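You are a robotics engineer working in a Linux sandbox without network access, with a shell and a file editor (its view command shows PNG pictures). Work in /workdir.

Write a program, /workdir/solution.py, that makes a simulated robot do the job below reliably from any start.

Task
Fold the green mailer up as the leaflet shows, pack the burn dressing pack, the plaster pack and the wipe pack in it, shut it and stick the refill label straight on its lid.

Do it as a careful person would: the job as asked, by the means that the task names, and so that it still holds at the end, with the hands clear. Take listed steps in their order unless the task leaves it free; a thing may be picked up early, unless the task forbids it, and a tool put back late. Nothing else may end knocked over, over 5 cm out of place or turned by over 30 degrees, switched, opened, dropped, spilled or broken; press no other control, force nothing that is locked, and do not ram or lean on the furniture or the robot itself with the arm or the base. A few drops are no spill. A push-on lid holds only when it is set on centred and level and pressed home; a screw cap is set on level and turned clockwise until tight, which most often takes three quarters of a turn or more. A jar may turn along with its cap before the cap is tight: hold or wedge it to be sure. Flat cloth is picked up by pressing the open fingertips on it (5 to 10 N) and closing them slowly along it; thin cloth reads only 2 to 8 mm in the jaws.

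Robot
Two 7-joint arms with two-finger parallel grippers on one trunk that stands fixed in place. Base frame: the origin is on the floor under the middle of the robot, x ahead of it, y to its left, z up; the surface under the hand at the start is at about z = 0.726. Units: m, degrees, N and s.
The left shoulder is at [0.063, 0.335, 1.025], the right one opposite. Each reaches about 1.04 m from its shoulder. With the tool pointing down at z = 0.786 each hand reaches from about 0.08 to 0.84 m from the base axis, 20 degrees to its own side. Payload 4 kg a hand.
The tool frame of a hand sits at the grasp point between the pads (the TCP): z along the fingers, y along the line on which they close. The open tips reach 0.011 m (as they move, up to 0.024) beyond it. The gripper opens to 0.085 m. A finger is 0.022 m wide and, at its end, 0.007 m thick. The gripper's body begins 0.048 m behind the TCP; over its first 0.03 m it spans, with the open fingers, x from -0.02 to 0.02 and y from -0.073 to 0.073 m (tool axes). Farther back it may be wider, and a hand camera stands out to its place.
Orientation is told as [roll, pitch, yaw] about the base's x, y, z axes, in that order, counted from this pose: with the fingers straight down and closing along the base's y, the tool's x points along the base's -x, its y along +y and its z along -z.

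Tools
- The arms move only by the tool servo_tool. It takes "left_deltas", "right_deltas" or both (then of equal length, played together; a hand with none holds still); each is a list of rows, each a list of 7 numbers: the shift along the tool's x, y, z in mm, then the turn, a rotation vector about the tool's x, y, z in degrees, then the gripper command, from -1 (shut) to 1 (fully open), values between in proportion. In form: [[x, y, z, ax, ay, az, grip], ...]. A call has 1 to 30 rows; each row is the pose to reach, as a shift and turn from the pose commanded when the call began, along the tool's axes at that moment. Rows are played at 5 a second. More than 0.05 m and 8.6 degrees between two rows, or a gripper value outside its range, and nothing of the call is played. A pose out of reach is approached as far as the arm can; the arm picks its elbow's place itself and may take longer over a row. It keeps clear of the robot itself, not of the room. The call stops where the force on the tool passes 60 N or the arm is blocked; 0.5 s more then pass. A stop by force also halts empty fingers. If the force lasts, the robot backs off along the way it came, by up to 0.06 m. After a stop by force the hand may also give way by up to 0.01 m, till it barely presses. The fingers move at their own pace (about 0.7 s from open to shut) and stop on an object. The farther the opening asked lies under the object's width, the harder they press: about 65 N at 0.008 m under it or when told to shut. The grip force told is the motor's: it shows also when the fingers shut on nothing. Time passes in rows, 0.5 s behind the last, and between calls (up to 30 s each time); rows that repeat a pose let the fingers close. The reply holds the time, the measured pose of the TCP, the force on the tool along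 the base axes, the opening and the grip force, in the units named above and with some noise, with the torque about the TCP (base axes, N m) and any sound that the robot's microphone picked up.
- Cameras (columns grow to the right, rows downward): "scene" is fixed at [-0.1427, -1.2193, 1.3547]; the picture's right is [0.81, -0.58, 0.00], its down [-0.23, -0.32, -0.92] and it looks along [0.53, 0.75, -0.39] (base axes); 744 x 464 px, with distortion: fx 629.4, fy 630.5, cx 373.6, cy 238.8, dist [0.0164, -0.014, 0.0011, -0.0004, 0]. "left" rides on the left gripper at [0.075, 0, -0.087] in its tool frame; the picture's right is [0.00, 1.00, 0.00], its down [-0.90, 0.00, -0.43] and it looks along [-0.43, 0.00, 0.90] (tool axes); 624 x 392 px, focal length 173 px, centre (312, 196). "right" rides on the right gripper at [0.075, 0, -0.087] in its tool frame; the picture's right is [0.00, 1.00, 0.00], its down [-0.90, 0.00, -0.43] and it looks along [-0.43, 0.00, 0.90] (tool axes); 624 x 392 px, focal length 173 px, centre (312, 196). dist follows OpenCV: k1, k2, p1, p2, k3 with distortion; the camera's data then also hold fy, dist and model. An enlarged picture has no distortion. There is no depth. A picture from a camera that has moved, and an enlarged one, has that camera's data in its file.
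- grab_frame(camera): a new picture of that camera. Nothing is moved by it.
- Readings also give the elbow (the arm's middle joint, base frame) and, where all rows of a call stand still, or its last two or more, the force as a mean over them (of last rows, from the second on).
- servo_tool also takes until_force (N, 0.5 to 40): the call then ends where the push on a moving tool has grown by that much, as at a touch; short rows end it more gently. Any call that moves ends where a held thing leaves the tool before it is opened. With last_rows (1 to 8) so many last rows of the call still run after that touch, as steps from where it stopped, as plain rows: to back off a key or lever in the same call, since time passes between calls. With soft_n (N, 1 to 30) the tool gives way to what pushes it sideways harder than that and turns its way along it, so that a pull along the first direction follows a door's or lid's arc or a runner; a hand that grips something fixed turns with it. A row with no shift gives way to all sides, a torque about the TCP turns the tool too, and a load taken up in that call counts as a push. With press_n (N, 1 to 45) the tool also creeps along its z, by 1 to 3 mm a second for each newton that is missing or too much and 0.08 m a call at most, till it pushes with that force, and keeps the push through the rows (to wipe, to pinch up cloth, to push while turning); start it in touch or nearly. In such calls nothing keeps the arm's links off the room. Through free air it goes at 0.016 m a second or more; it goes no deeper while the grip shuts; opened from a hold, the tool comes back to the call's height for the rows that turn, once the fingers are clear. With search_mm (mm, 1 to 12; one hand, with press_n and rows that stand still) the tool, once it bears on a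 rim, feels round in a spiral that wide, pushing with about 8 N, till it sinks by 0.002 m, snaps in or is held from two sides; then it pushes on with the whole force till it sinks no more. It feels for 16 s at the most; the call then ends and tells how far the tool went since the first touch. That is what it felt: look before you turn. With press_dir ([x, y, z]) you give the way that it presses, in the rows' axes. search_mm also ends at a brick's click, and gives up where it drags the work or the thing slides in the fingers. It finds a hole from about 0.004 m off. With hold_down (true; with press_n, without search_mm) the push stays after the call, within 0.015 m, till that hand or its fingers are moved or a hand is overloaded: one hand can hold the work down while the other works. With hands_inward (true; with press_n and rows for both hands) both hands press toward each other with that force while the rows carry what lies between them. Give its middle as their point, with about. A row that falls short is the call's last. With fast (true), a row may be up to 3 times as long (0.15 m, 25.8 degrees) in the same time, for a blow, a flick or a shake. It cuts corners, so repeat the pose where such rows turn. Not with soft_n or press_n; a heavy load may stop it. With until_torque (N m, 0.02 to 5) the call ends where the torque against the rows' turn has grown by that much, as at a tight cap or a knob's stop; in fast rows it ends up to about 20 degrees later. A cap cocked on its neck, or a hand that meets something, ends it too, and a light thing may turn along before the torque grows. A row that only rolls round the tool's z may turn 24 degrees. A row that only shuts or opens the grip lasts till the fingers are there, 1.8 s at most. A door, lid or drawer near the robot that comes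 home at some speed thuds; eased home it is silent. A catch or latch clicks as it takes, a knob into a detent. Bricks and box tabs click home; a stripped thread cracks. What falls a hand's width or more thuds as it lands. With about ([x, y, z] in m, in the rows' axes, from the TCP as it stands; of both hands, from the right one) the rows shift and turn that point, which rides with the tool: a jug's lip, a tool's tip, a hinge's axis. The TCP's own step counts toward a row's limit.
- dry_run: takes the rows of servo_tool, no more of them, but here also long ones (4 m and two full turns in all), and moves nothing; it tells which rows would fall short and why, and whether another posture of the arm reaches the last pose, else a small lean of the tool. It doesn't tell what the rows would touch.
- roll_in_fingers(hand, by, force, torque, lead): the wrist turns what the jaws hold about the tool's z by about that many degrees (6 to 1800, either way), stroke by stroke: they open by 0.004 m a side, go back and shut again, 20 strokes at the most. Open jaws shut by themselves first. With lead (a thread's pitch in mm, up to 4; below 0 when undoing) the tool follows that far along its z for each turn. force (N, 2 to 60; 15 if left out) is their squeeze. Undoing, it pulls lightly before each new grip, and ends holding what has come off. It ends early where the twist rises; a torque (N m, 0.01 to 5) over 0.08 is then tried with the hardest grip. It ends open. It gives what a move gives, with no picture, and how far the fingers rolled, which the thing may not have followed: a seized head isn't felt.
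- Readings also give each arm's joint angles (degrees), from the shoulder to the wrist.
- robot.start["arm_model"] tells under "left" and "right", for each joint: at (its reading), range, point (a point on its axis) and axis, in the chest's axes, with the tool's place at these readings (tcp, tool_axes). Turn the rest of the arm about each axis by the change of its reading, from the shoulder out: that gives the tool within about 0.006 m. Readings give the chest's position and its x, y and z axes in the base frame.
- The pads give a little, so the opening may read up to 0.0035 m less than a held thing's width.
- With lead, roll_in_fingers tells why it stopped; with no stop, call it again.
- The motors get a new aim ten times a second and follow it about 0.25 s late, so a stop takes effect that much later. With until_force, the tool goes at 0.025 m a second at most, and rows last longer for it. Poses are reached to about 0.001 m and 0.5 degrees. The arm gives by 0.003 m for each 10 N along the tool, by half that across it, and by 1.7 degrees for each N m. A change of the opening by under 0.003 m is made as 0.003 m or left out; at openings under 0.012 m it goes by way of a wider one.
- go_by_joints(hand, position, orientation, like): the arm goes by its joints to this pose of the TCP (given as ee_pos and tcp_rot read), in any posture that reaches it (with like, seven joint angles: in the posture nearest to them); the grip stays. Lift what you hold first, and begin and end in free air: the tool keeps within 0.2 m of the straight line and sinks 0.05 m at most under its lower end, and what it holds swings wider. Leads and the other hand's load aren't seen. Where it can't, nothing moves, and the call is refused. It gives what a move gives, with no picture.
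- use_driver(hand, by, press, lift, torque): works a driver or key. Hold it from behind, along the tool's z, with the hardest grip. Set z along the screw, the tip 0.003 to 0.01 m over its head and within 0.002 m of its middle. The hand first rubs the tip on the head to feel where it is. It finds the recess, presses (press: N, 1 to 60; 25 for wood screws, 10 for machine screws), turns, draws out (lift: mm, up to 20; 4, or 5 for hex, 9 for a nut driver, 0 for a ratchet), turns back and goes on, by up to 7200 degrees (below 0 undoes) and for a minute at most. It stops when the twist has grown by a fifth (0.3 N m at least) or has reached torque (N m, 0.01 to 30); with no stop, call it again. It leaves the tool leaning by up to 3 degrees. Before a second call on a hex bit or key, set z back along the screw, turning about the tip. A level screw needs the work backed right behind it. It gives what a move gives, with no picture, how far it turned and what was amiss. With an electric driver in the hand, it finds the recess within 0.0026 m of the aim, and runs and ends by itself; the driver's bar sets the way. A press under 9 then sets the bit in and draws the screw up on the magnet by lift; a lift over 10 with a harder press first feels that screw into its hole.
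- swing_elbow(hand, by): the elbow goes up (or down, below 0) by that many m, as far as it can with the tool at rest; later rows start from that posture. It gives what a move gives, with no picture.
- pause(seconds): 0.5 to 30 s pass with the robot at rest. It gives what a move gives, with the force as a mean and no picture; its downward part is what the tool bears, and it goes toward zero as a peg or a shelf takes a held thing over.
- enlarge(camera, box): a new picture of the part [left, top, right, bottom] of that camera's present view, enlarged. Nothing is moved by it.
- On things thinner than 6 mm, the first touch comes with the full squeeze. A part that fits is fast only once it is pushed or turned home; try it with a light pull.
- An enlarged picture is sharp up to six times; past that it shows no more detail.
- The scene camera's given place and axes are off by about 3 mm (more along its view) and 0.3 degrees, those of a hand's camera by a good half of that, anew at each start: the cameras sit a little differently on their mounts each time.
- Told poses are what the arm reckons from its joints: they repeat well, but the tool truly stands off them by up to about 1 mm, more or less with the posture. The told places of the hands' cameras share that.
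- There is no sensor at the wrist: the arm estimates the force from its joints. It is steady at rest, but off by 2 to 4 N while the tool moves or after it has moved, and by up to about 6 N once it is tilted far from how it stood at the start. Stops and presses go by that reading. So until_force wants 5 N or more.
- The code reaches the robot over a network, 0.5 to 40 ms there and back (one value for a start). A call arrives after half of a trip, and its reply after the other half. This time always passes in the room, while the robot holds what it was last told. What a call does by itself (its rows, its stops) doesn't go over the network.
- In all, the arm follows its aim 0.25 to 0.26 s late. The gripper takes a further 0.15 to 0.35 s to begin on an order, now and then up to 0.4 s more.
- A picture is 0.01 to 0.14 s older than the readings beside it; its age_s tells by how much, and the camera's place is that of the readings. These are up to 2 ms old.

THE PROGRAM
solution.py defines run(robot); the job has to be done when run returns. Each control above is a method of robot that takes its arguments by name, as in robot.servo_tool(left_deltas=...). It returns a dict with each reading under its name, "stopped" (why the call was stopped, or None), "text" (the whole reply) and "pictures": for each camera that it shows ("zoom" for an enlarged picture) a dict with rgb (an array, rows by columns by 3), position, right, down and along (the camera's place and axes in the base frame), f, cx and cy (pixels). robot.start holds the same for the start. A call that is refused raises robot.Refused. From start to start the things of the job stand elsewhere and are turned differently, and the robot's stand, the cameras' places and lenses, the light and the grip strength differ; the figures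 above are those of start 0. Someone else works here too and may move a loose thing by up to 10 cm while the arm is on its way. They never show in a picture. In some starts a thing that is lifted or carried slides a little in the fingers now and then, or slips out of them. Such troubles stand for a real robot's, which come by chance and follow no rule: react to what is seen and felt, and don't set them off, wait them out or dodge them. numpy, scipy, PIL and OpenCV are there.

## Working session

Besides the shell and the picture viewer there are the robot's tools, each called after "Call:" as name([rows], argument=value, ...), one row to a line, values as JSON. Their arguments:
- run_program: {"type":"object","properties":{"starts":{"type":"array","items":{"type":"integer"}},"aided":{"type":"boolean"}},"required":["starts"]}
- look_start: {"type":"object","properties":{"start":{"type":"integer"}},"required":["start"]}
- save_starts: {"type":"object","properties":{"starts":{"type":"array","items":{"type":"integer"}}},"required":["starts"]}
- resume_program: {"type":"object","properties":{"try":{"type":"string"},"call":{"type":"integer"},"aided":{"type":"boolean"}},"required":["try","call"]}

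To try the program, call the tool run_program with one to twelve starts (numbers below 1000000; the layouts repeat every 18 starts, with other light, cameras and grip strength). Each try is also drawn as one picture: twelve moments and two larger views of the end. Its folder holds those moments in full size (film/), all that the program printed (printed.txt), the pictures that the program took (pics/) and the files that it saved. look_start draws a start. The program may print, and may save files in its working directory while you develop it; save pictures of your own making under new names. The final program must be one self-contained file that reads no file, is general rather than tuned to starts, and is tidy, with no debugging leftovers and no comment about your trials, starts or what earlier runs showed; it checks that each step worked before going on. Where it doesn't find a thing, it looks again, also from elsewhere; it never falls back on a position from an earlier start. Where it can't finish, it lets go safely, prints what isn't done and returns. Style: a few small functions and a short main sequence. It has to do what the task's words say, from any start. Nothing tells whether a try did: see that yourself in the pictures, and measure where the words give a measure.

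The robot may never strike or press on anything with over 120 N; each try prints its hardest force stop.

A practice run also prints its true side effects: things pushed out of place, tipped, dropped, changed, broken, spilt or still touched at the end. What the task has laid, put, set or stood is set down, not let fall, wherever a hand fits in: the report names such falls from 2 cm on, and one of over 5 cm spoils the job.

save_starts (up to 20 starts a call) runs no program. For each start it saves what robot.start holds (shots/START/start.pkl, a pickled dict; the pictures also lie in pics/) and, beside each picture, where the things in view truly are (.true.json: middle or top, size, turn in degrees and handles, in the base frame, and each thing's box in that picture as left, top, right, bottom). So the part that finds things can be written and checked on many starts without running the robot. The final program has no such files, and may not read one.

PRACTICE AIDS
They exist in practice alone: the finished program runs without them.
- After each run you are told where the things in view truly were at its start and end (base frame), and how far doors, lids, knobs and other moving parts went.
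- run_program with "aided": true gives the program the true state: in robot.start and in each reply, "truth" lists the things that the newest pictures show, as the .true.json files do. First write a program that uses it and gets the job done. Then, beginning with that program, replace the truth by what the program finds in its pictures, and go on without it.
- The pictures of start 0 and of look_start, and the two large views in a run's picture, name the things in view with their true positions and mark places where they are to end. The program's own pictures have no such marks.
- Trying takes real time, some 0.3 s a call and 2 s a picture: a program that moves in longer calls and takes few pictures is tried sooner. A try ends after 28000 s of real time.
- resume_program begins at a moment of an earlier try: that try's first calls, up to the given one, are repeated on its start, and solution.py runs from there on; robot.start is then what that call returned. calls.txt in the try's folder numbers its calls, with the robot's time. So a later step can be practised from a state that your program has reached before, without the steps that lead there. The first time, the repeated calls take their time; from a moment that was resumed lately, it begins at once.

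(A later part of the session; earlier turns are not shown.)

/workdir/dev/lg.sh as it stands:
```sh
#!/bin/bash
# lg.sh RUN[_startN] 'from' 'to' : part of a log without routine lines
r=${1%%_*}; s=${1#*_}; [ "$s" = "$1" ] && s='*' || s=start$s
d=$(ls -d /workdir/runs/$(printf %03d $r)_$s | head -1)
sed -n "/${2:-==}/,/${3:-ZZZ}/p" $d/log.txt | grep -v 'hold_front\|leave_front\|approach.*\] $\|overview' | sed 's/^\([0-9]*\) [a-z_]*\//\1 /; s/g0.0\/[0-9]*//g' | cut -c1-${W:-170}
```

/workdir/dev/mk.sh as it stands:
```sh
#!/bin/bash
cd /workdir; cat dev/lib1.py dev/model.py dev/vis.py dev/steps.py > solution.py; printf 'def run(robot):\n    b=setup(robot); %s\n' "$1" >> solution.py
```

```bash
cd /workdir; for s in 2 4 7 5; do echo "-- $s"; W=400 dev/lg.sh 64_$s '== fold the tuck' 'Trying' | sed 's/ dressing\[[^ ]*//; s/ plaster\[[^ ]*//; s/ wipe\[[^ ]*//; s/ t[0-9]* / /' | cut -c1-135 | head -26; done
```

```text
-- 2
== fold the tuck flap after call 326
329 press_down:757 L[-16,97,75]F[-1,3,1] box[634,-48,2,0] B=91
330 press_down:758 L[-16,105,40]F[1,1,2] box[635,-55,2,0] 
331 fold_tuck:1099 R[-7,-141,209]F[5,3,1]g46.0/0 box[635,-55,2,0] 
332 pinch:370 R[-5,-87,210]F[5,2,2]g46.0/0 box[635,-55,2,0] 
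333 pinch:371 R[-6,-52,210]F[6,2,2]g46.0/0 box[635,-55,2,0] 
334 pinch:372 R[-2,-51,210]F[4,3,2]g2.9/79 box[633,-55,1,0] 
335 fold_tuck:1101 R[-209,-50,161]F[5,2,2]g2.9/79 box[825,-54,1,87] llw=81 lid=21 rlw=81 tuck=12
336 fold_tuck:1102 box[824,-53,1,87] lwt=82 lid=22
337 fold_tuck:1103 R[-162,-50,184]F[6,2,1]g2.9/79 box[773,-54,1,50] tuck=10
338 release:382 R[-164,-53,183]F[6,2,1]g27.9/0 box[776,-54,0,48] tuck=1
339 release:383 R[-185,-94,184]F[4,3,2]g27.9/0 box[795,-54,1,0] llw=79 rlw=79
340 fold_tuck:1105 L[-182,245,294]F[-1,1,-2] R[-183,-216,310]F[3,0,1] box[795,-54,1,0] 
  LOOK err [1.1, -0.5, 0.1, -0.1] tuck=2/1 4s
!! Trying to fold the tuck flap: the tuck flap is not creased.
== fold the tuck flap after call 356
357 approach:361 R[-19,-230,308]F[1,0,0] q[-2,50,21,35,-42,86,-72] box[795,-54,1,0] lid=19
359 centre_box:962 L[-7,130,35]F[0,2,-1]g56.1/0 R[-7,-130,36]F[1,0,-1]g55.7/0 box[795,-54,1,0] 
360 centre_box:963 L[-8,110,35]F[0,7,2]g56.1/1 R[-7,-110,36]F[1,-4,1]g56.1/1 box[797,-54,1,0] 
361 centre_box:965 L[-7,110,34]F[2,8,0]g56.1/0 R[-7,-110,36]F[1,-5,1]g56.1/1 box[630,-44,0,0] 
362 centre_box:966 L[-20,229,310]F[-1,2,0] R[-20,-231,309]F[1,1,0] box[630,-43,0,0] 
  LOOK err [1.3, -1.0, 0.1, 0.0]  1s
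369 press_down:757 L[-14,97,75]F[-1,2,1] box[630,-49,0,0] B=90
370 press_down:758 L[-15,105,39]F[-1,2,2] box[631,-57,0,0] 
371 fold_tuck:1099 R[12,-142,216]F[6,2,1]g46.0/0 box[631,-57,0,0] 
372 pinch:370 R[13,-87,216]F[5,2,2]g46.0/0 box[631,-57,0,0] 
-- 4
== fold the tuck flap after call 354
357 press_down:757 L[-18,96,76]F[1,3,-1] box[627,-47,0,0] B=91
358 press_down:758 L[-17,104,50]F[-2,2,13] box[628,-54,0,0] 
359 fold_tuck:1099 R[-11,-142,208]F[-1,-1,-2]g46.3/0 box[628,-54,0,0] rlw=83
360 pinch:370 R[-9,-88,209]F[-2,-1,-3]g46.3/0 box[628,-54,0,0] 
361 pinch:371 R[-9,-53,208]F[-1,-2,-4]g46.3/0 box[628,-54,0,0] 
362 pinch:372 R[-8,-53,209]F[-2,-3,1]g2.8/58 box[627,-54,-1,0] rlw=84
363 fold_tuck:1101 R[-62,-53,159]F[-3,-2,-1]g2.8/58 box[666,-54,0,9] llw=87 lid=32 rlw=87 tuck=80
364 fold_tuck:1102 box[667,-54,-1,9] 
365 fold_tuck:1103 R[-53,-53,181]F[1,-2,-3]g2.8/58 box[653,-54,-1,6] lid=31 rlw=86 tuck=47
366 release:382 R[-48,-53,181]F[0,0,-3]g28.0/0 box[649,-55,-2,0] llw=86 lid=30 tuck=46
367 release:383 R[-47,-98,181]F[1,0,-2]g28.0/0 box[649,-55,-2,0] 
368 fold_tuck:1105 L[-48,247,287]F[2,0,-2] R[-39,-219,310]F[-1,-1,-1] box[649,-55,-2,0] 
  LOOK err [-1.9, -3.3, 0.2, 0.2] tuck=44/46 2s
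== shut the lid after call 376
379 press_down:757 L[-16,96,76]F[1,2,-2] box[649,-62,-1,0] 
380 press_down:758 L[-18,105,48]F[-2,2,10] box[650,-71,-2,0] 
381 shut_lid:1129 R[-30,47,214]F[3,1,-1]g48.4/0 box[650,-71,-2,0] 
382 shut_lid:1130 R[-75,44,110]F[-1,0,2]g48.4/1 box[697,-77,-8,0] llw=89 lid=65 tuck=48
383 shut_lid:1130 R[-89,43,91]F[-1,0,2]g48.4/0 box[698,-77,-8,0] lid=73 tuck=47
384 shut_lid:1131 R[-107,41,57]F[0,2,3]g70.4/0 box[701,-78,-8,0] lid=85
385 shut_lid:1132 L[-105,241,285]F[1,1,-3] R[-107,39,101]F[-1,-2,0]g70.4/0 box[702,-78,-9,0] lid=63 rlw=89 tuck=46
386 shut_lid:1133 R[-104,6,89]F[1,0,-1] box[703,-79,-9,0] lid=68 tuck=48
387 shut_lid:1134 R[-50,-218,309]F[1,0,-3] box[703,-79,-9,0] rlw=88 tuck=46 feeder[611,210,763,-115,0]
  LOOK err [-2.2, -3.2, 0.2, 0.5] lid=62/68 tuck=46/46 3s
!! Trying to shut the lid: the lid is not shut.
-- 7
== fold the tuck flap after call 297
300 press_down:757 L[-16,98,76]F[0,1,0] box[626,-42,3,0] B=91
301 press_down:758 L[-18,107,42]F[1,1,2] box[628,-51,3,0] 
302 fold_tuck:1099 R[-3,-138,211]F[1,2,3]g46.4/0 box[628,-51,3,0] rlw=83
303 pinch:370 R[-2,-83,211]F[1,2,2]g46.4/0 box[628,-51,3,0] 
304 pinch:371 R[-2,-48,210]F[2,2,2]g46.4/0 box[628,-51,3,0] 
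305 pinch:372 R[-1,-49,211]F[2,2,2]g2.7/75 box[626,-51,3,0] lid=23 rlw=84
306 fold_tuck:1101 R[-157,-48,162]F[2,2,3]g2.7/75 box[767,-44,3,51] liw=91 llw=80 lwt=88 lid=21 rlw=81 tuck=48
307 fold_tuck:1102 box[766,-44,3,51] 
308 fold_tuck:1103 R[-157,-49,184]F[2,2,4]g2.7/75 box[763,-43,3,50] rlw=80 tuck=11
309 release:382 R[-163,-49,184]F[2,2,4]g27.9/0 box[769,-43,3,42] tuck=22
310 release:383 R[-167,-58,184]F[3,2,3]g27.9/0 box[760,-51,13,42] tuck=23
311 fold_tuck:1105 L[-49,293,295]F[1,1,2] R[-214,-135,309]F[1,1,1] box[757,-55,24,0] llw=61 rlw=79
!! Trying to fold the tuck flap: the mailer is not to be seen.
== fold the tuck flap after call 327
== shut the lid after call 327
328 approach:361 REFUSED it found no way there; nothing moved
!! Trying to shut the lid: go_by_joints was refused: it found no way there; nothing moved.
-- 5
== fold the tuck flap after call 313
316 press_down:757 L[-20,97,77]F[2,-1,1] box[633,-49,1,0] B=91
317 press_down:758 L[-21,106,47]F[0,1,-1] box[635,-58,1,0] 
318 fold_tuck:1099 R[-8,-140,212]F[-4,-2,4]g46.0/0 box[635,-58,1,0] rlw=81
319 pinch:370 R[-9,-85,212]F[-3,-1,2]g46.0/0 box[635,-58,1,0] 
320 pinch:371 R[-8,-51,211]F[-4,-1,4]g46.0/0 box[635,-58,1,0] 
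321 pinch:372 R[-3,-51,212]F[-4,-1,5]g2.8/90 box[631,-58,0,0] llw=84 rlw=82
322 fold_tuck:1101 R[-44,-51,164]F[-4,0,6]g2.8/90 box[655,-57,1,5] llw=86 lid=28 rlw=85 rwt=94 tuck=86
323 fold_tuck:1102 box[655,-57,1,5] 
324 fold_tuck:1103 R[-32,-50,184]F[-4,-1,2]g2.8/89 box[640,-59,0,1] llw=85 lid=26 rlw=84 rwt=93 tuck=53
325 release:382 R[-29,-51,185]F[-4,-1,2]g28.0/0 box[637,-58,0,0] lid=25 rlw=83 tuck=50
326 release:383 R[-28,-96,185]F[-4,-1,2]g28.0/0 box[637,-58,0,0] 
327 fold_tuck:1105 L[-33,242,295]F[1,0,0] R[-27,-217,310]F[-1,0,1] box[637,-58,0,0] 
  LOOK err [-3.4, 2.6, 0.8, -0.3] tuck=49/50 1s
== shut the lid after call 331
334 press_down:757 L[-18,98,76]F[0,0,0] box[637,-61,0,0] 
335 press_down:758 L[-20,105,43]F[0,-1,1] box[639,-68,0,0] 
336 shut_lid:1129 R[-26,48,219]F[2,0,0]g48.4/0 box[639,-68,0,0] 
337 shut_lid:1130 R[-84,47,109]F[1,0,0]g48.4/0 box[694,-73,-4,0] lid=26 tuck=74
338 shut_lid:1130 R[-97,47,91]F[2,0,0]g48.4/0 box[695,-73,-4,0] tuck=59
339 shut_lid:1131 R[-111,46,56]F[1,-1,0]g70.4/0 box[695,-73,-4,0] 
340 shut_lid:1132 L[-97,241,295]F[0,-1,1] R[-111,45,101]F[1,-1,-1]g70.4/0 box[695,-73,-4,0] 
341 shut_lid:1133 R[-107,10,91]F[0,0,-1] box[695,-73,-4,0] rwt=95
342 shut_lid:1134 R[-68,-217,311]F[-1,1,0] box[695,-73,-4,0] 
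  LOOK err [-5.1, -0.5, 0.8, 0.0] lid=26/26 tuck=62/59 2s
!! Trying to shut the lid: the lid is not shut.
```

```bash
cd /workdir && W=400 dev/lg.sh 64_14 '== pack the wipe' 'Trying' | sed 's/ box[^ ]*//; s/ t[0-9]* / /' | cut -c1-120 | head -16; grep -n 'tray\[' runs/064_start14/log.txt | head -8 | sed 's/F\[.*tray/ tray/' | cut -c1-110; echo; grep -B7 -m1 REFUSED runs/064_start2/log.txt | cut -c1-150; echo; sed -n '/== lay/,/Trying/p' runs/064_start5/log.txt | head -4 | cut -c1-170;  grep -B3 'an ear still' runs/064_start4/log.txt | cut -c1-170; grep -B5 'fold the right ears in: a move' runs/064_start5/log.txt | cut -c1-150
```

```text
== pack the wipe pack after call 292
299 put_in:1027 R[122,-212,93]F[-1,-2,0]g64.5/0 
303 put_in:1032 R[121,-231,39]F[-1,0,0]g74.8/0 
304 put_in:1033 R[121,-230,14]F[0,0,1]g74.8/0 
305 jaws:336 R[122,-232,11]F[0,0,1]g60.7/0 
306 jaws:336 R[122,-232,11]F[0,-1,3]g54.3/3  wipe[781,-212,737,-76,0] tray[703,-225,732,-80,0]
307 jaws:336 R[122,-231,11]F[0,1,0]g60.1/0  wipe[781,-212,737,-77,0] tray[702,-225,732,-80,0]
308 jaws:336 R[122,-233,10]F[-1,0,4]g53.2/1  wipe[778,-214,737,-77,0] tray[702,-226,732,-80,0] >> heard: crack stopped i
309 jaws:336 R[121,-232,12]F[0,0,1]g59.2/0 
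310 jaws:336 R[122,-233,10]F[0,0,1]g51.9/0  wipe[780,-214,737,-77,0]
311 jaws:336 R[122,-232,12]F[0,0,1]g59.2/0 
312 jaws:336 R[122,-233,10]F[0,0,1]g51.9/0 
313 jaws:336 R[122,-232,11]F[0,0,1]g58.1/0 
314 jaws:336 R[122,-233,10]F[0,0,1]g51.3/0 
315 jaws:336 R[122,-232,11]F[0,0,1]g57.2/0 
316 jaws:336 R[122,-233,10]F[0,0,1]g51.3/0 
207:254 grip_lightly/jaws:336 t554 R[32,-233,8] tray[695,-227,732,-80,0]
225:280 grip_lightly/jaws:336 t591 R[-47,-227,8] tray[698,-226,732,-80,0]
227:282 grip_lightly/jaws:336 t594 R[-47,-226,8] tray[699,-225,732,-80,0]
243:306 grip_lightly/jaws:336 t629 R[122,-232,11] tray[703,-225,732,-80,0]
244:307 grip_lightly/jaws:336 t630 R[122,-231,11] tray[702,-225,732,-80,0]
245:308 grip_lightly/jaws:336 t632 R[122,-233,10] tray[702,-226,732,-80,0] >> heard: crack stopped in row 3 (r
255:318 grip_lightly/jaws:336 t647 R[122,-233,10] tray[703,-226,732,-80,0]
257:320 grip_lightly/jaws:336 t650 R[122,-233,10] tray[706,-226,732,-80,0]

199 put_in/centre_box:965 t513 L[-5,109,34]F[-2,5,-1]g56.8/1 R[-4,-110,35]F[0,-5,1]g56.3/1 box[627,-43,0,0] 
200 put_in/centre_box:966 t516 L[-15,228,309]F[1,2,-1]g0.0/65 R[-16,-230,310]F[1,-1,1]g0.0/68 box[625,-43,0,0] 
  LOOK err [3.1, -1.3, 0.1, -0.1]  1s
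205 overview/approach:361 t522 R[-105,-356,350]F[1,2,1]g0.0/68 q[18,10,35,90,-10,68,18] box[625,-43,0,0] 
206 overview/jaws:336 t523 R[-105,-356,350]F[1,2,1]g0.0/67 box[625,-43,0,0] 
211 overview/approach:361 t526 R[-26,-238,350]F[0,1,2]g0.0/67 q[26,21,31,75,-12,72,4] box[625,-43,0,0] 
212 overview/jaws:336 t528 R[-24,-237,350]F[-1,0,1]g0.0/68 box[625,-43,0,0] 
219 put_in/approach:361 REFUSED it found no way there; nothing moved

== lay the label on the lid after call 414
415 centre_box/approach:361 t901 R[-24,-229,310]F[-1,-1,-1]g0.0/68 q[-34,57,-82,56,-139,-79,78] box[696,-49,8,0] 
416 centre_box/approach:361 t906 L[-22,231,311]F[1,0,0]g0.0/74 q[27,25,34,82,-39,61,-78] box[696,-49,8,0] 
417 lay_label/centre_box:962 t909 L[-11,131,35]F[-2,-2,-1]g56.0/0 R[-12,-128,36]F[2,1,1]g56.4/0 box[696,-49,8,0] 
147 leave_front/release:383 t395 R[-61,-76,94]F[0,-2,-3]g50.0/0 box[519,-219,0,0] 
148 fold_ears/leave_front:751 t398 R[-19,-231,310]F[0,-3,-1]g0.0/51 box[519,-219,0,0] 
  LOOK err [9.3, -2.3, 0.2, 1.5] front=90/90 back=90/88 left_front_ear=4/77 left_back_ear=112/94 1s
!! Trying to fold the left ears in: an ear still stands out.
--
172 leave_front/release:383 t450 R[-62,-78,94]F[2,-2,-2]g50.4/0 box[520,-217,0,0] 
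173 fold_ears/leave_front:751 t452 R[-20,-233,310]F[0,1,-1]g0.0/49 box[520,-217,0,0] 
  LOOK err [9.5, -2.4, 0.2, 1.8] front=90/90 back=90/88 left_front_ear=5/81 left_back_ear=113/99 1s
!! Trying to fold the left ears in: an ear still stands out.
== fold the right ears in after call 63
64 prepare/approach:361 t178 L[-18,231,311]F[-1,0,1]g0.0/76 q[21,15,29,94,-32,65,115] box[542,-10,-3,0] lbe=-14 liw=1
65 fold_ears/hold_front:745 t180 L[-61,86,111]F[0,1,0]g60.0/0 box[542,-10,-3,0] low=0 lwt=1
66 hold_front/pinch:370 t181 L[-39,66,78]F[-1,0,1]g60.0/0 box[542,-10,-3,0] 
67 hold_front/pinch:371 t182 L[-44,67,74]F[-1,0,2]g60.0/0 box[547,-14,-3,0] B=86 F=75 >> stopped in row 1 (left hand): the force on the tool changed b
!! Trying to fold the right ears in: a move stopped: stopped in row 1 (left hand): the force on the tool changed by as much as was asked; the commande
```

```bash
cd /workdir && wc -l src/*.py && cat mk.sh
```

```text
  188 src/a_model.py
  211 src/b_motion.py
  176 src/c_vision.py
  149 src/d_slide.py
  244 src/e_fold.py
   79 src/f_packs.py
   89 src/g_lid.py
  115 src/h_label.py
   42 src/z_main.py
 1293 total
#!/bin/bash
# mk.sh            -> clean solution ; mk.sh dev [test.py] -> with hook
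cd /workdir; cat src/[a-z]_*.py | python3 -c "import sys; print(sys.stdin.read().rstrip())" > solution.py
[ "$1" = dev ] && cat dev/hook.py $2 >> solution.py
python3 -m py_compile solution.py && (cd /tmp; python3 /workdir/solution.py) && rm -rf __pycache__; wc -l solution.py
```

```bash
cd /workdir && cat src/a_model.py src/b_motion.py
```

```text
"""Folds the green mailer, packs the three packs in it, shuts it and labels its lid.

Lengths are in mm and angles in degrees. A thing's frame is a dict with x, y, z and yaw; that
of the mailer also holds the angle of each crease. Its origin is on the table under the middle
of the base panel, with u toward the lid, v to the left and h up. Hand poses are written in such
a frame for the left hand; the right hand takes their mirror image.
"""
import contextlib
import functools
import itertools
import re

import cv2
import numpy as np
from scipy import ndimage, optimize
from scipy.spatial.transform import Rotation

LEFT, RIGHT = 1, -1
HANDS = {LEFT: "left", RIGHT: "right"}
DOWN = np.diag([-1.0, 1.0, -1.0])


class Trouble(Exception):
    """A step did not go as it should."""


def check(good, complaint):
    if not good:
        raise Trouble(complaint)


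# ---------------------------------------------------------------- geometry

def vec(*values):
    return np.array(values, float)


def rot(axis, angle):
    return Rotation.from_euler(axis, angle, degrees=True).as_matrix()


def heading(angle):
    return vec(np.cos(np.radians(angle)), np.sin(np.radians(angle)))


def azimuth(direction):
    return np.degrees(np.arctan2(direction[1], direction[0]))


def wrap(angle, period=360):
    return (angle + period / 2) % period - period / 2


def level(points, z):
    """Puts points of the plane at a height."""
    points = np.asarray(points, float)
    return np.concatenate([points, np.full(points.shape[:-1] + (1,), z)], -1)


def origin(frame):
    return vec(frame["x"], frame["y"], frame["z"])


def to_world(frame, points):
    return np.asarray(points) @ rot("z", frame["yaw"]).T + origin(frame)


def to_frame(frame, points):
    return (points - origin(frame)) @ rot("z", frame["yaw"])


def shifted(frame, *point):
    return dict(zip("xyz", to_world(frame, point)), yaw=frame["yaw"])


def apart(frame, other):
    return np.hypot(frame["x"] - other["x"], frame["y"] - other["y"])


def lean(camera, out=0, near=0):
    """Tool axes: fingers down, camera at an azimuth, wrist leant outward and toward the robot."""
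    return rot("y", -near) @ rot("x", -out) @ rot("z", camera + 180) @ DOWN


def overreach(gap):
    """How far the fingertips stand beyond the TCP at an opening."""
    return np.sqrt(57.5 ** 2 - (gap / 2 - 5.7) ** 2) - 33


class Pose:
    """The point between the ends of the fingers, the tool's axes and the opening."""

    def __init__(self, tip, axes, gap=0):
        self.tip, self.axes, self.gap = vec(*tip), axes, gap

    def tcp(self):
        return self.tip - self.axes[:, 2] * overreach(self.gap)

    def moved(self, *shift):
        return Pose(self.tip + shift, self.axes, self.gap)

    def backed(self, distance):
        return self.moved(*(-distance * self.axes[:, 2]))

    def opened(self, gap):
        return Pose(self.tip, self.axes, gap)

    def turned(self, turn, pivot=(0, 0, 0)):
        return Pose(turn @ (self.tip - pivot) + pivot, turn @ self.axes, self.gap)

    def mirrored(self, side=RIGHT):
        flip = np.diag([1.0, side, 1.0])
        return Pose(flip @ self.tip, flip @ self.axes @ flip, self.gap)

    def placed(self, frame, side):
        return self.mirrored(side).turned(rot("z", frame["yaw"])).moved(*origin(frame))

    def toward(self, other, part):
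        turn = Rotation.from_matrix(self.axes.T @ other.axes).as_rotvec()
        return Pose(self.tip + part * (other.tip - self.tip),
                    self.axes @ Rotation.from_rotvec(part * turn).as_matrix(),
                    self.gap + part * (other.gap - self.gap))


# ---------------------------------------------------------------- the mailer's panels

def mailer_panels():
    """For each panel: its parent, a point on its crease, the way across that, its outline."""
    def whole(half):
        return half + [(u, -v) for u, v in half[::-1]]

    panels = {
        "base": (None, None, None, whole([(-62, 98.4), (61.5, 98.4)])),
        "front": ("base", (-62, 0), (-1, 0),
                  whole([(-62, 95), (-130, 95), (-130, 11), (-122, 8), (-119, 0.1)])),
        "back": ("base", (61.5, 0), (1, 0), whole([(61.5, 95), (130.3, 95)])),
        "lid": ("back", (130.3, 0), (1, 0), whole([(130.3, 87.3), (250, 87.3)])),
        "tuck": ("lid", (250, 0), (1, 0),
                 whole([(250, 82), (292, 82), (302, 79), (309.5, 71.5), (312.5, 61)]))}
    ear = [(64.5, 95), (63.5, 110), (63.5, 148), (67, 151.5), (111.5, 151.5), (125.5, 127),
           (127.5, 95)]
    wing = [(132.5, 87), (134.5, 101), (142, 114), (159, 131), (182, 146), (221, 146), (241, 87)]
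    for side, hand in HANDS.items():
        for name, parent, outline in (
                ("front_ear", "front", [(-u, v) for u, v in ear]),
                ("back_ear", "back", ear),
                ("outer", "base", [(-61.5, 98.4), (-61.5, 167.3), (61.5, 167.3), (61.5, 98.4)]),
                ("top", hand + "_outer", [(-57, 167.3), (-57, 174.3), (57, 174.3), (57, 167.3)]),
                ("inner", hand + "_top", [(-57, 174.3), (-54.5, 239.5), (54.5, 239.5), (57, 174.3)]),
                ("wing", "lid", wing)):
            panels[f"{hand}_{name}"] = (parent, (0, side * outline[0][1]), (0, side),
                                        [(u, side * v) for u, v in outline])
    return panels


PANELS = mailer_panels()
CARD = 3.0


def panel_frames(creases):
    """The turn and the shift that take each panel's mid-plane from flat to folded."""
    frames = {"base": (np.eye(3), vec(0, 0, CARD / 2))}
    for name, (parent, point, way, _) in PANELS.items():
        if parent:
            fold = cv2.Rodrigues(vec(way[1], -way[0], 0) * np.radians(creases.get(name, 0)))[0]
            turn, shift = frames[parent]
            point = vec(*point, 0)
            frames[name] = (turn @ fold, shift + turn @ (point - fold @ point))
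    return frames


def tip_extent(axes, direction):
    """How far the ends of the shut fingers reach from their middle in a direction."""
    return abs(direction @ axes) @ (11, 4, 0)


def pushing(panel, spot, axes, **creases):
    """The pose in which shut fingers touch a spot on a panel's outer face."""
    turn, shift = panel_frames(creases)[panel]
    return Pose(turn @ vec(*spot, -CARD / 2 - tip_extent(axes, turn[:, 2])) + shift, axes)


def pinching(panel, spot, flat_axes, **creases):
    """The pose of a hand that pinched a spot of the flat blank and went along with the panel."""
    turn, shift = panel_frames(creases)[panel]
    return Pose((*spot, 0), flat_axes).turned(turn).moved(*shift)


# ---------------------------------------------------------------- moving

class Arm:
    """One arm's kinematics, for many postures at a time."""

    def __init__(self, start, side):
        model, chest = start["arm_model"][HANDS[side]], vec(*start["chest position"])
        self.side = side
        self.zero, self.limits = vec(*model["at"]), vec(*model["range"])
        self.points, self.axes = (chest + model["point"]) * 1000, vec(*model["axis"])
        self.tcp, self.tool = (chest + model["tcp"]) * 1000, vec(*model["tool_axes"]).T

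    def follow(self, postures, pose, rounds=2):
        """Takes postures to a pose by the least turn of the joints, as the servo does."""
        for _ in range(rounds):
            turn, shift, points, axes = np.tile(np.eye(3), (len(postures), 1, 1)), 0, [], []
            for point, axis, angle in zip(self.points, self.axes, (postures - self.zero).T):
                points.append(turn @ point + shift)
                axes.append(turn @ axis)
                turn = turn @ Rotation.from_rotvec(np.outer(angle, axis), degrees=True).as_matrix()
                shift = points[-1] - turn @ point
            tcp, points, axes = turn @ self.tcp + shift, np.stack(points, 1), np.stack(axes, 1)
            effect = np.concatenate([np.cross(axes, tcp[:, None] - points) / 1000, axes], 2)
            twist = Rotation.from_matrix(pose.axes @ (turn @ self.tool).swapaxes(1, 2))
            miss = np.hstack([(pose.tcp() - tcp) / 1000, twist.as_rotvec()])
            gram = effect.swapaxes(1, 2) @ effect + 1e-4 * np.eye(6)
            step = np.degrees(effect @ np.linalg.solve(gram, miss[..., None]))[..., 0]
            postures = postures + step / np.maximum(1, abs(step).max(1, keepdims=True) / 25)
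        return postures, points[:, 3], np.linalg.norm(miss, axis=1) * 1000

    def postures(self, pose):
        """Postures that reach a pose, with the elbow swung about and the wrist bent either way."""
        upper, fore, hand = np.linalg.norm(np.diff([*self.points[1:6:2], self.tcp], axis=0), axis=1)
        reach = (pose.tcp() - hand * pose.axes[:, 2] - self.points[1]) * (1, self.side, 1)
        span = np.linalg.norm(reach)
        bend = np.degrees(np.arccos(np.clip((span**2 - upper**2 - fore**2) / 2 / upper / fore, -1, 1)))
        slope = azimuth((reach[2], np.hypot(*reach[:2]))) - azimuth((upper, 0) + fore * heading(bend))
        swings = Rotation.from_rotvec(np.outer(range(-81, 82, 3), reach / span), degrees=True)
        shoulders = swings * Rotation.from_euler("ZY", (azimuth(reach), slope), degrees=True)
        wrists = (shoulders * Rotation.from_euler("y", bend, degrees=True)).inv()
        wrists = wrists * Rotation.from_matrix(pose.mirrored(self.side).axes @ rot("z", 180))
        found = np.c_[shoulders.as_euler("ZYZ", degrees=True) * (-1, 1, 1), [bend] * len(swings),
                      wrists.as_euler("ZYZ", degrees=True)]
        return wrap(np.r_[found, found * (1, 1, 1, 1, 1, -1, 1) + (0, 0, 0, 0, 180, 0, 180)])

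    def rehearse(self, path, now, elbow_room):
        """The posture to begin a path in that keeps farthest from all limits, and its margin."""
        first = postures = self.follow(self.postures(path[0]), path[0])[0]
        margins = 30
        for row in fill_in({0: [path[0], *path]}, 20, 6)[0]:
            postures, elbow, miss = self.follow(postures, row)
            spare = np.minimum(postures - self.limits[:, 0], self.limits[:, 1] - postures)
            margins = np.minimum(margins, [
                spare.min(1), 6 + abs(postures[:, 5]), elbow_room(elbow) / 4, postures[:, 3] - 12,
                np.where(miss < 30, 99, -99)])
        margin = -5 * np.log(np.exp(-margins / 5).sum(0))
        best = np.argmax(margin - 0.02 * np.linalg.norm(first - now, axis=1))
        return first[best], margin[best]


def fill_in(paths, step, turn=8):
    """Cuts paths of equal length into rows that are short enough, in step with each other."""
    rows = {side: [] for side in paths}
    for legs in zip(*(zip(path, path[1:]) for path in paths.values())):
        count = int(np.ceil(max(
            max(np.linalg.norm(b.tip - a.tip) / step, 1,
                np.degrees(Rotation.from_matrix(a.axes.T @ b.axes).magnitude()) / turn)
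            for a, b in legs) - 1e-6))
        for side, (a, b) in zip(paths, legs):
            rows[side] += [a.toward(b, (k + 1) / count) for k in range(count)]
    return rows


class Rig:
    """The robot, with the poses last asked of its hands and what they hold."""

    def __init__(self, robot):
        self.robot, self.reply = robot, robot.start
        self.arms = {side: Arm(robot.start, side) for side in HANDS}
        self.aim = {side: self.measured(side, self.gap(side)) for side in HANDS}
        self.holding, self.clicks = {}, 0
        self.table_z, self.width = 726, {LEFT: 500, RIGHT: 750}

    def call(self, control, **arguments):
        try:
            self.reply = {**self.reply, **getattr(self.robot, control)(**arguments)}
        except self.robot.Refused as refusal:
            raise Trouble(f"{control} was refused: {refusal}") from None
        self.clicks += self.reply["text"].count("click")
        return self.reply

    def reading(self, side, name):
        return np.array(self.reply[f"{HANDS[side]}_{name}"], float)

    def gap(self, side):
        return float(self.reading(side, "finger_gap")) * 1000

    def holds(self, side):
        return self.gap(side) > self.holding[side] and self.reading(side, "grasp_force") > 1

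    def measured(self, side, gap):
        axes = rot("xyz", self.reading(side, "tcp_rot")) @ DOWN
        return Pose(self.reading(side, "ee_pos") * 1000, axes, gap).backed(-overreach(gap))

    def wait(self, seconds):
        self.call("pause", seconds=seconds)

    def play(self, rows, **options):
        """One servo call. Gives the number of rows that are dealt with."""
        def delta(aim, pose):
            turn = Rotation.from_matrix(aim.axes.T @ pose.axes).as_rotvec(degrees=True)
            shift = (pose.tcp() - aim.tcp()) @ aim.axes
            return vec(*shift, *turn, np.clip(pose.gap / 42.5 - 1, -1, 1)).round(4).tolist()

        for side, poses in rows.items():
            options[HANDS[side] + "_deltas"] = [delta(self.aim[side], pose) for pose in poses]
        reply = self.call("servo_tool", **options)
        stopped, short = reply["stopped"], "out of reach" in reply["text"]
        for side, poses in rows.items():
            astray = stopped or short or "press_n" in options
            self.aim[side] = self.measured(side, poses[-1].gap) if astray else poses[-1]
        check(all(map(self.holds, self.holding)), "the hold slipped")
        if stopped and "left the tool" in reply["text"]:
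            return max(int(re.search(r"stopped in row (\d+)", reply["text"])[1]) - 2, 0)
        check(not stopped, f"a move stopped: {stopped}")
        for side, poses in rows.items():
            check(not short or np.linalg.norm(self.aim[side].tip - poses[-1].tip) < 10,
                  "a pose is out of reach")
        return len(poses)

    def follow(self, paths, step=35, turn=8, **options):
        """Moves hands through poses of the base frame; paths maps a side to its poses."""
        count = max(map(len, paths.values()))
        paths = {side: path + path[-1:] * (count - len(path)) for side, path in paths.items()}
        while all(paths.values()):
            rows = fill_in({side: [self.aim[side], *paths[side]] for side in paths}, step, turn)
            done = self.play({side: rows[side][:30] for side in rows}, **options)
            paths = {side: rows[side][done:] for side in rows}

    def move(self, frame, paths, **options):
        """Moves hands through poses of a thing's frame."""
        self.follow({side: [pose.placed(frame, side) for pose in path]
                     for side, path in paths.items()}, **options)

    def jaws(self, side, gap):
        """Sets the opening in one step, with the TCP at rest."""
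        aim = self.aim[side]
        self.play({side: [aim.backed(overreach(aim.gap) - overreach(gap)).opened(gap)] * 3})

    def feel(self, side, depth):
        """Lowers shut fingers till they touch, and gives the height of what they touched."""
        try:
            self.follow({side: [self.aim[side].moved(0, 0, -depth)]}, step=2, until_force=7)
        except Trouble:
            touch = self.aim[side]
            return touch.tip[2] - tip_extent(touch.axes, vec(0, 0, 1))
        raise Trouble("the fingers touched nothing")

    def prepare(self, frame, side, path):
        self.approach(side, [pose.placed(frame, side) for pose in path], frame["y"])

    def rehearse(self, side, path, work_y):
        def elbow_room(elbow):
            return np.min([self.width[side] - side * elbow[:, 1] - 50,
                           side * (elbow[:, 1] - 0.6 * work_y) - 30,
                           elbow[:, 2] - self.table_z - 120], 0)

        return self.arms[side].rehearse(path, self.reading(side, "joint angles"), elbow_room)

    def approach(self, side, path, work_y=0):
        """Goes to the first pose of a path, in a posture from which the rest can be followed."""
        first, (posture, _) = path[0].opened(self.aim[side].gap), self.rehearse(side, path, work_y)
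        self.call("go_by_joints", hand=HANDS[side], position=(first.tcp() / 1000).tolist(),
                  orientation=Rotation.from_matrix(first.axes @ DOWN).as_euler(
                      "xyz", degrees=True).tolist(), like=posture.tolist())
        self.aim[side] = self.measured(side, first.gap) if self.reply["stopped"] else first
        check(not self.reply["stopped"], "the arm was stopped on its way")

    def pinch(self, frame, grips, gap, distance, aside=(0, 0, 0)):
        """Comes onto card along the fingers and shuts the jaws; grips maps a side to a pose."""
        wide = {side: pose.opened(gap).moved(*aside) for side, pose in grips.items()}
        self.move(frame, {side: [wide[side].backed(distance)] for side in grips})
        self.move(frame, {side: [wide[side]] for side in grips}, until_force=10)
        self.move(frame, {side: [wide[side].toward(pose, 0.5)] + [pose] * 4
                          for side, pose in grips.items()})
        for side in grips:
            check(1.5 < self.gap(side) < 5, "the jaws missed the card")
        self.holding.update(dict.fromkeys(grips, 1.5))

    def release(self, sides, gap, distance):
        """Opens the jaws and backs off along the fingers."""
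        for side in sides:
            self.holding.pop(side, None)
        self.follow({side: [self.aim[side].opened(gap)] * 4 for side in sides})
        self.follow({side: [self.aim[side].backed(distance)] for side in sides}, step=15)

    def let_go(self):
        """Sets down whatever is held and lifts both hands clear of the work."""
        held, self.holding = [side for side in self.holding if self.holds(side)], {}
        for side in held:
            with contextlib.suppress(Trouble):
                self.feel(side, self.aim[side].tip[2] - self.table_z)
        for side in HANDS:
            if self.aim[side].tip[2] < self.table_z + 280:
                with contextlib.suppress(Trouble):
                    self.release([side], min(self.gap(side) + 20, 85) * (self.gap(side) > 0.2), 60)
                with contextlib.suppress(Trouble):
                    rise = self.table_z + 310 - self.aim[side].tip[2]
                    self.follow({side: [self.aim[side].moved(0, 0, rise)]}, step=20)
```

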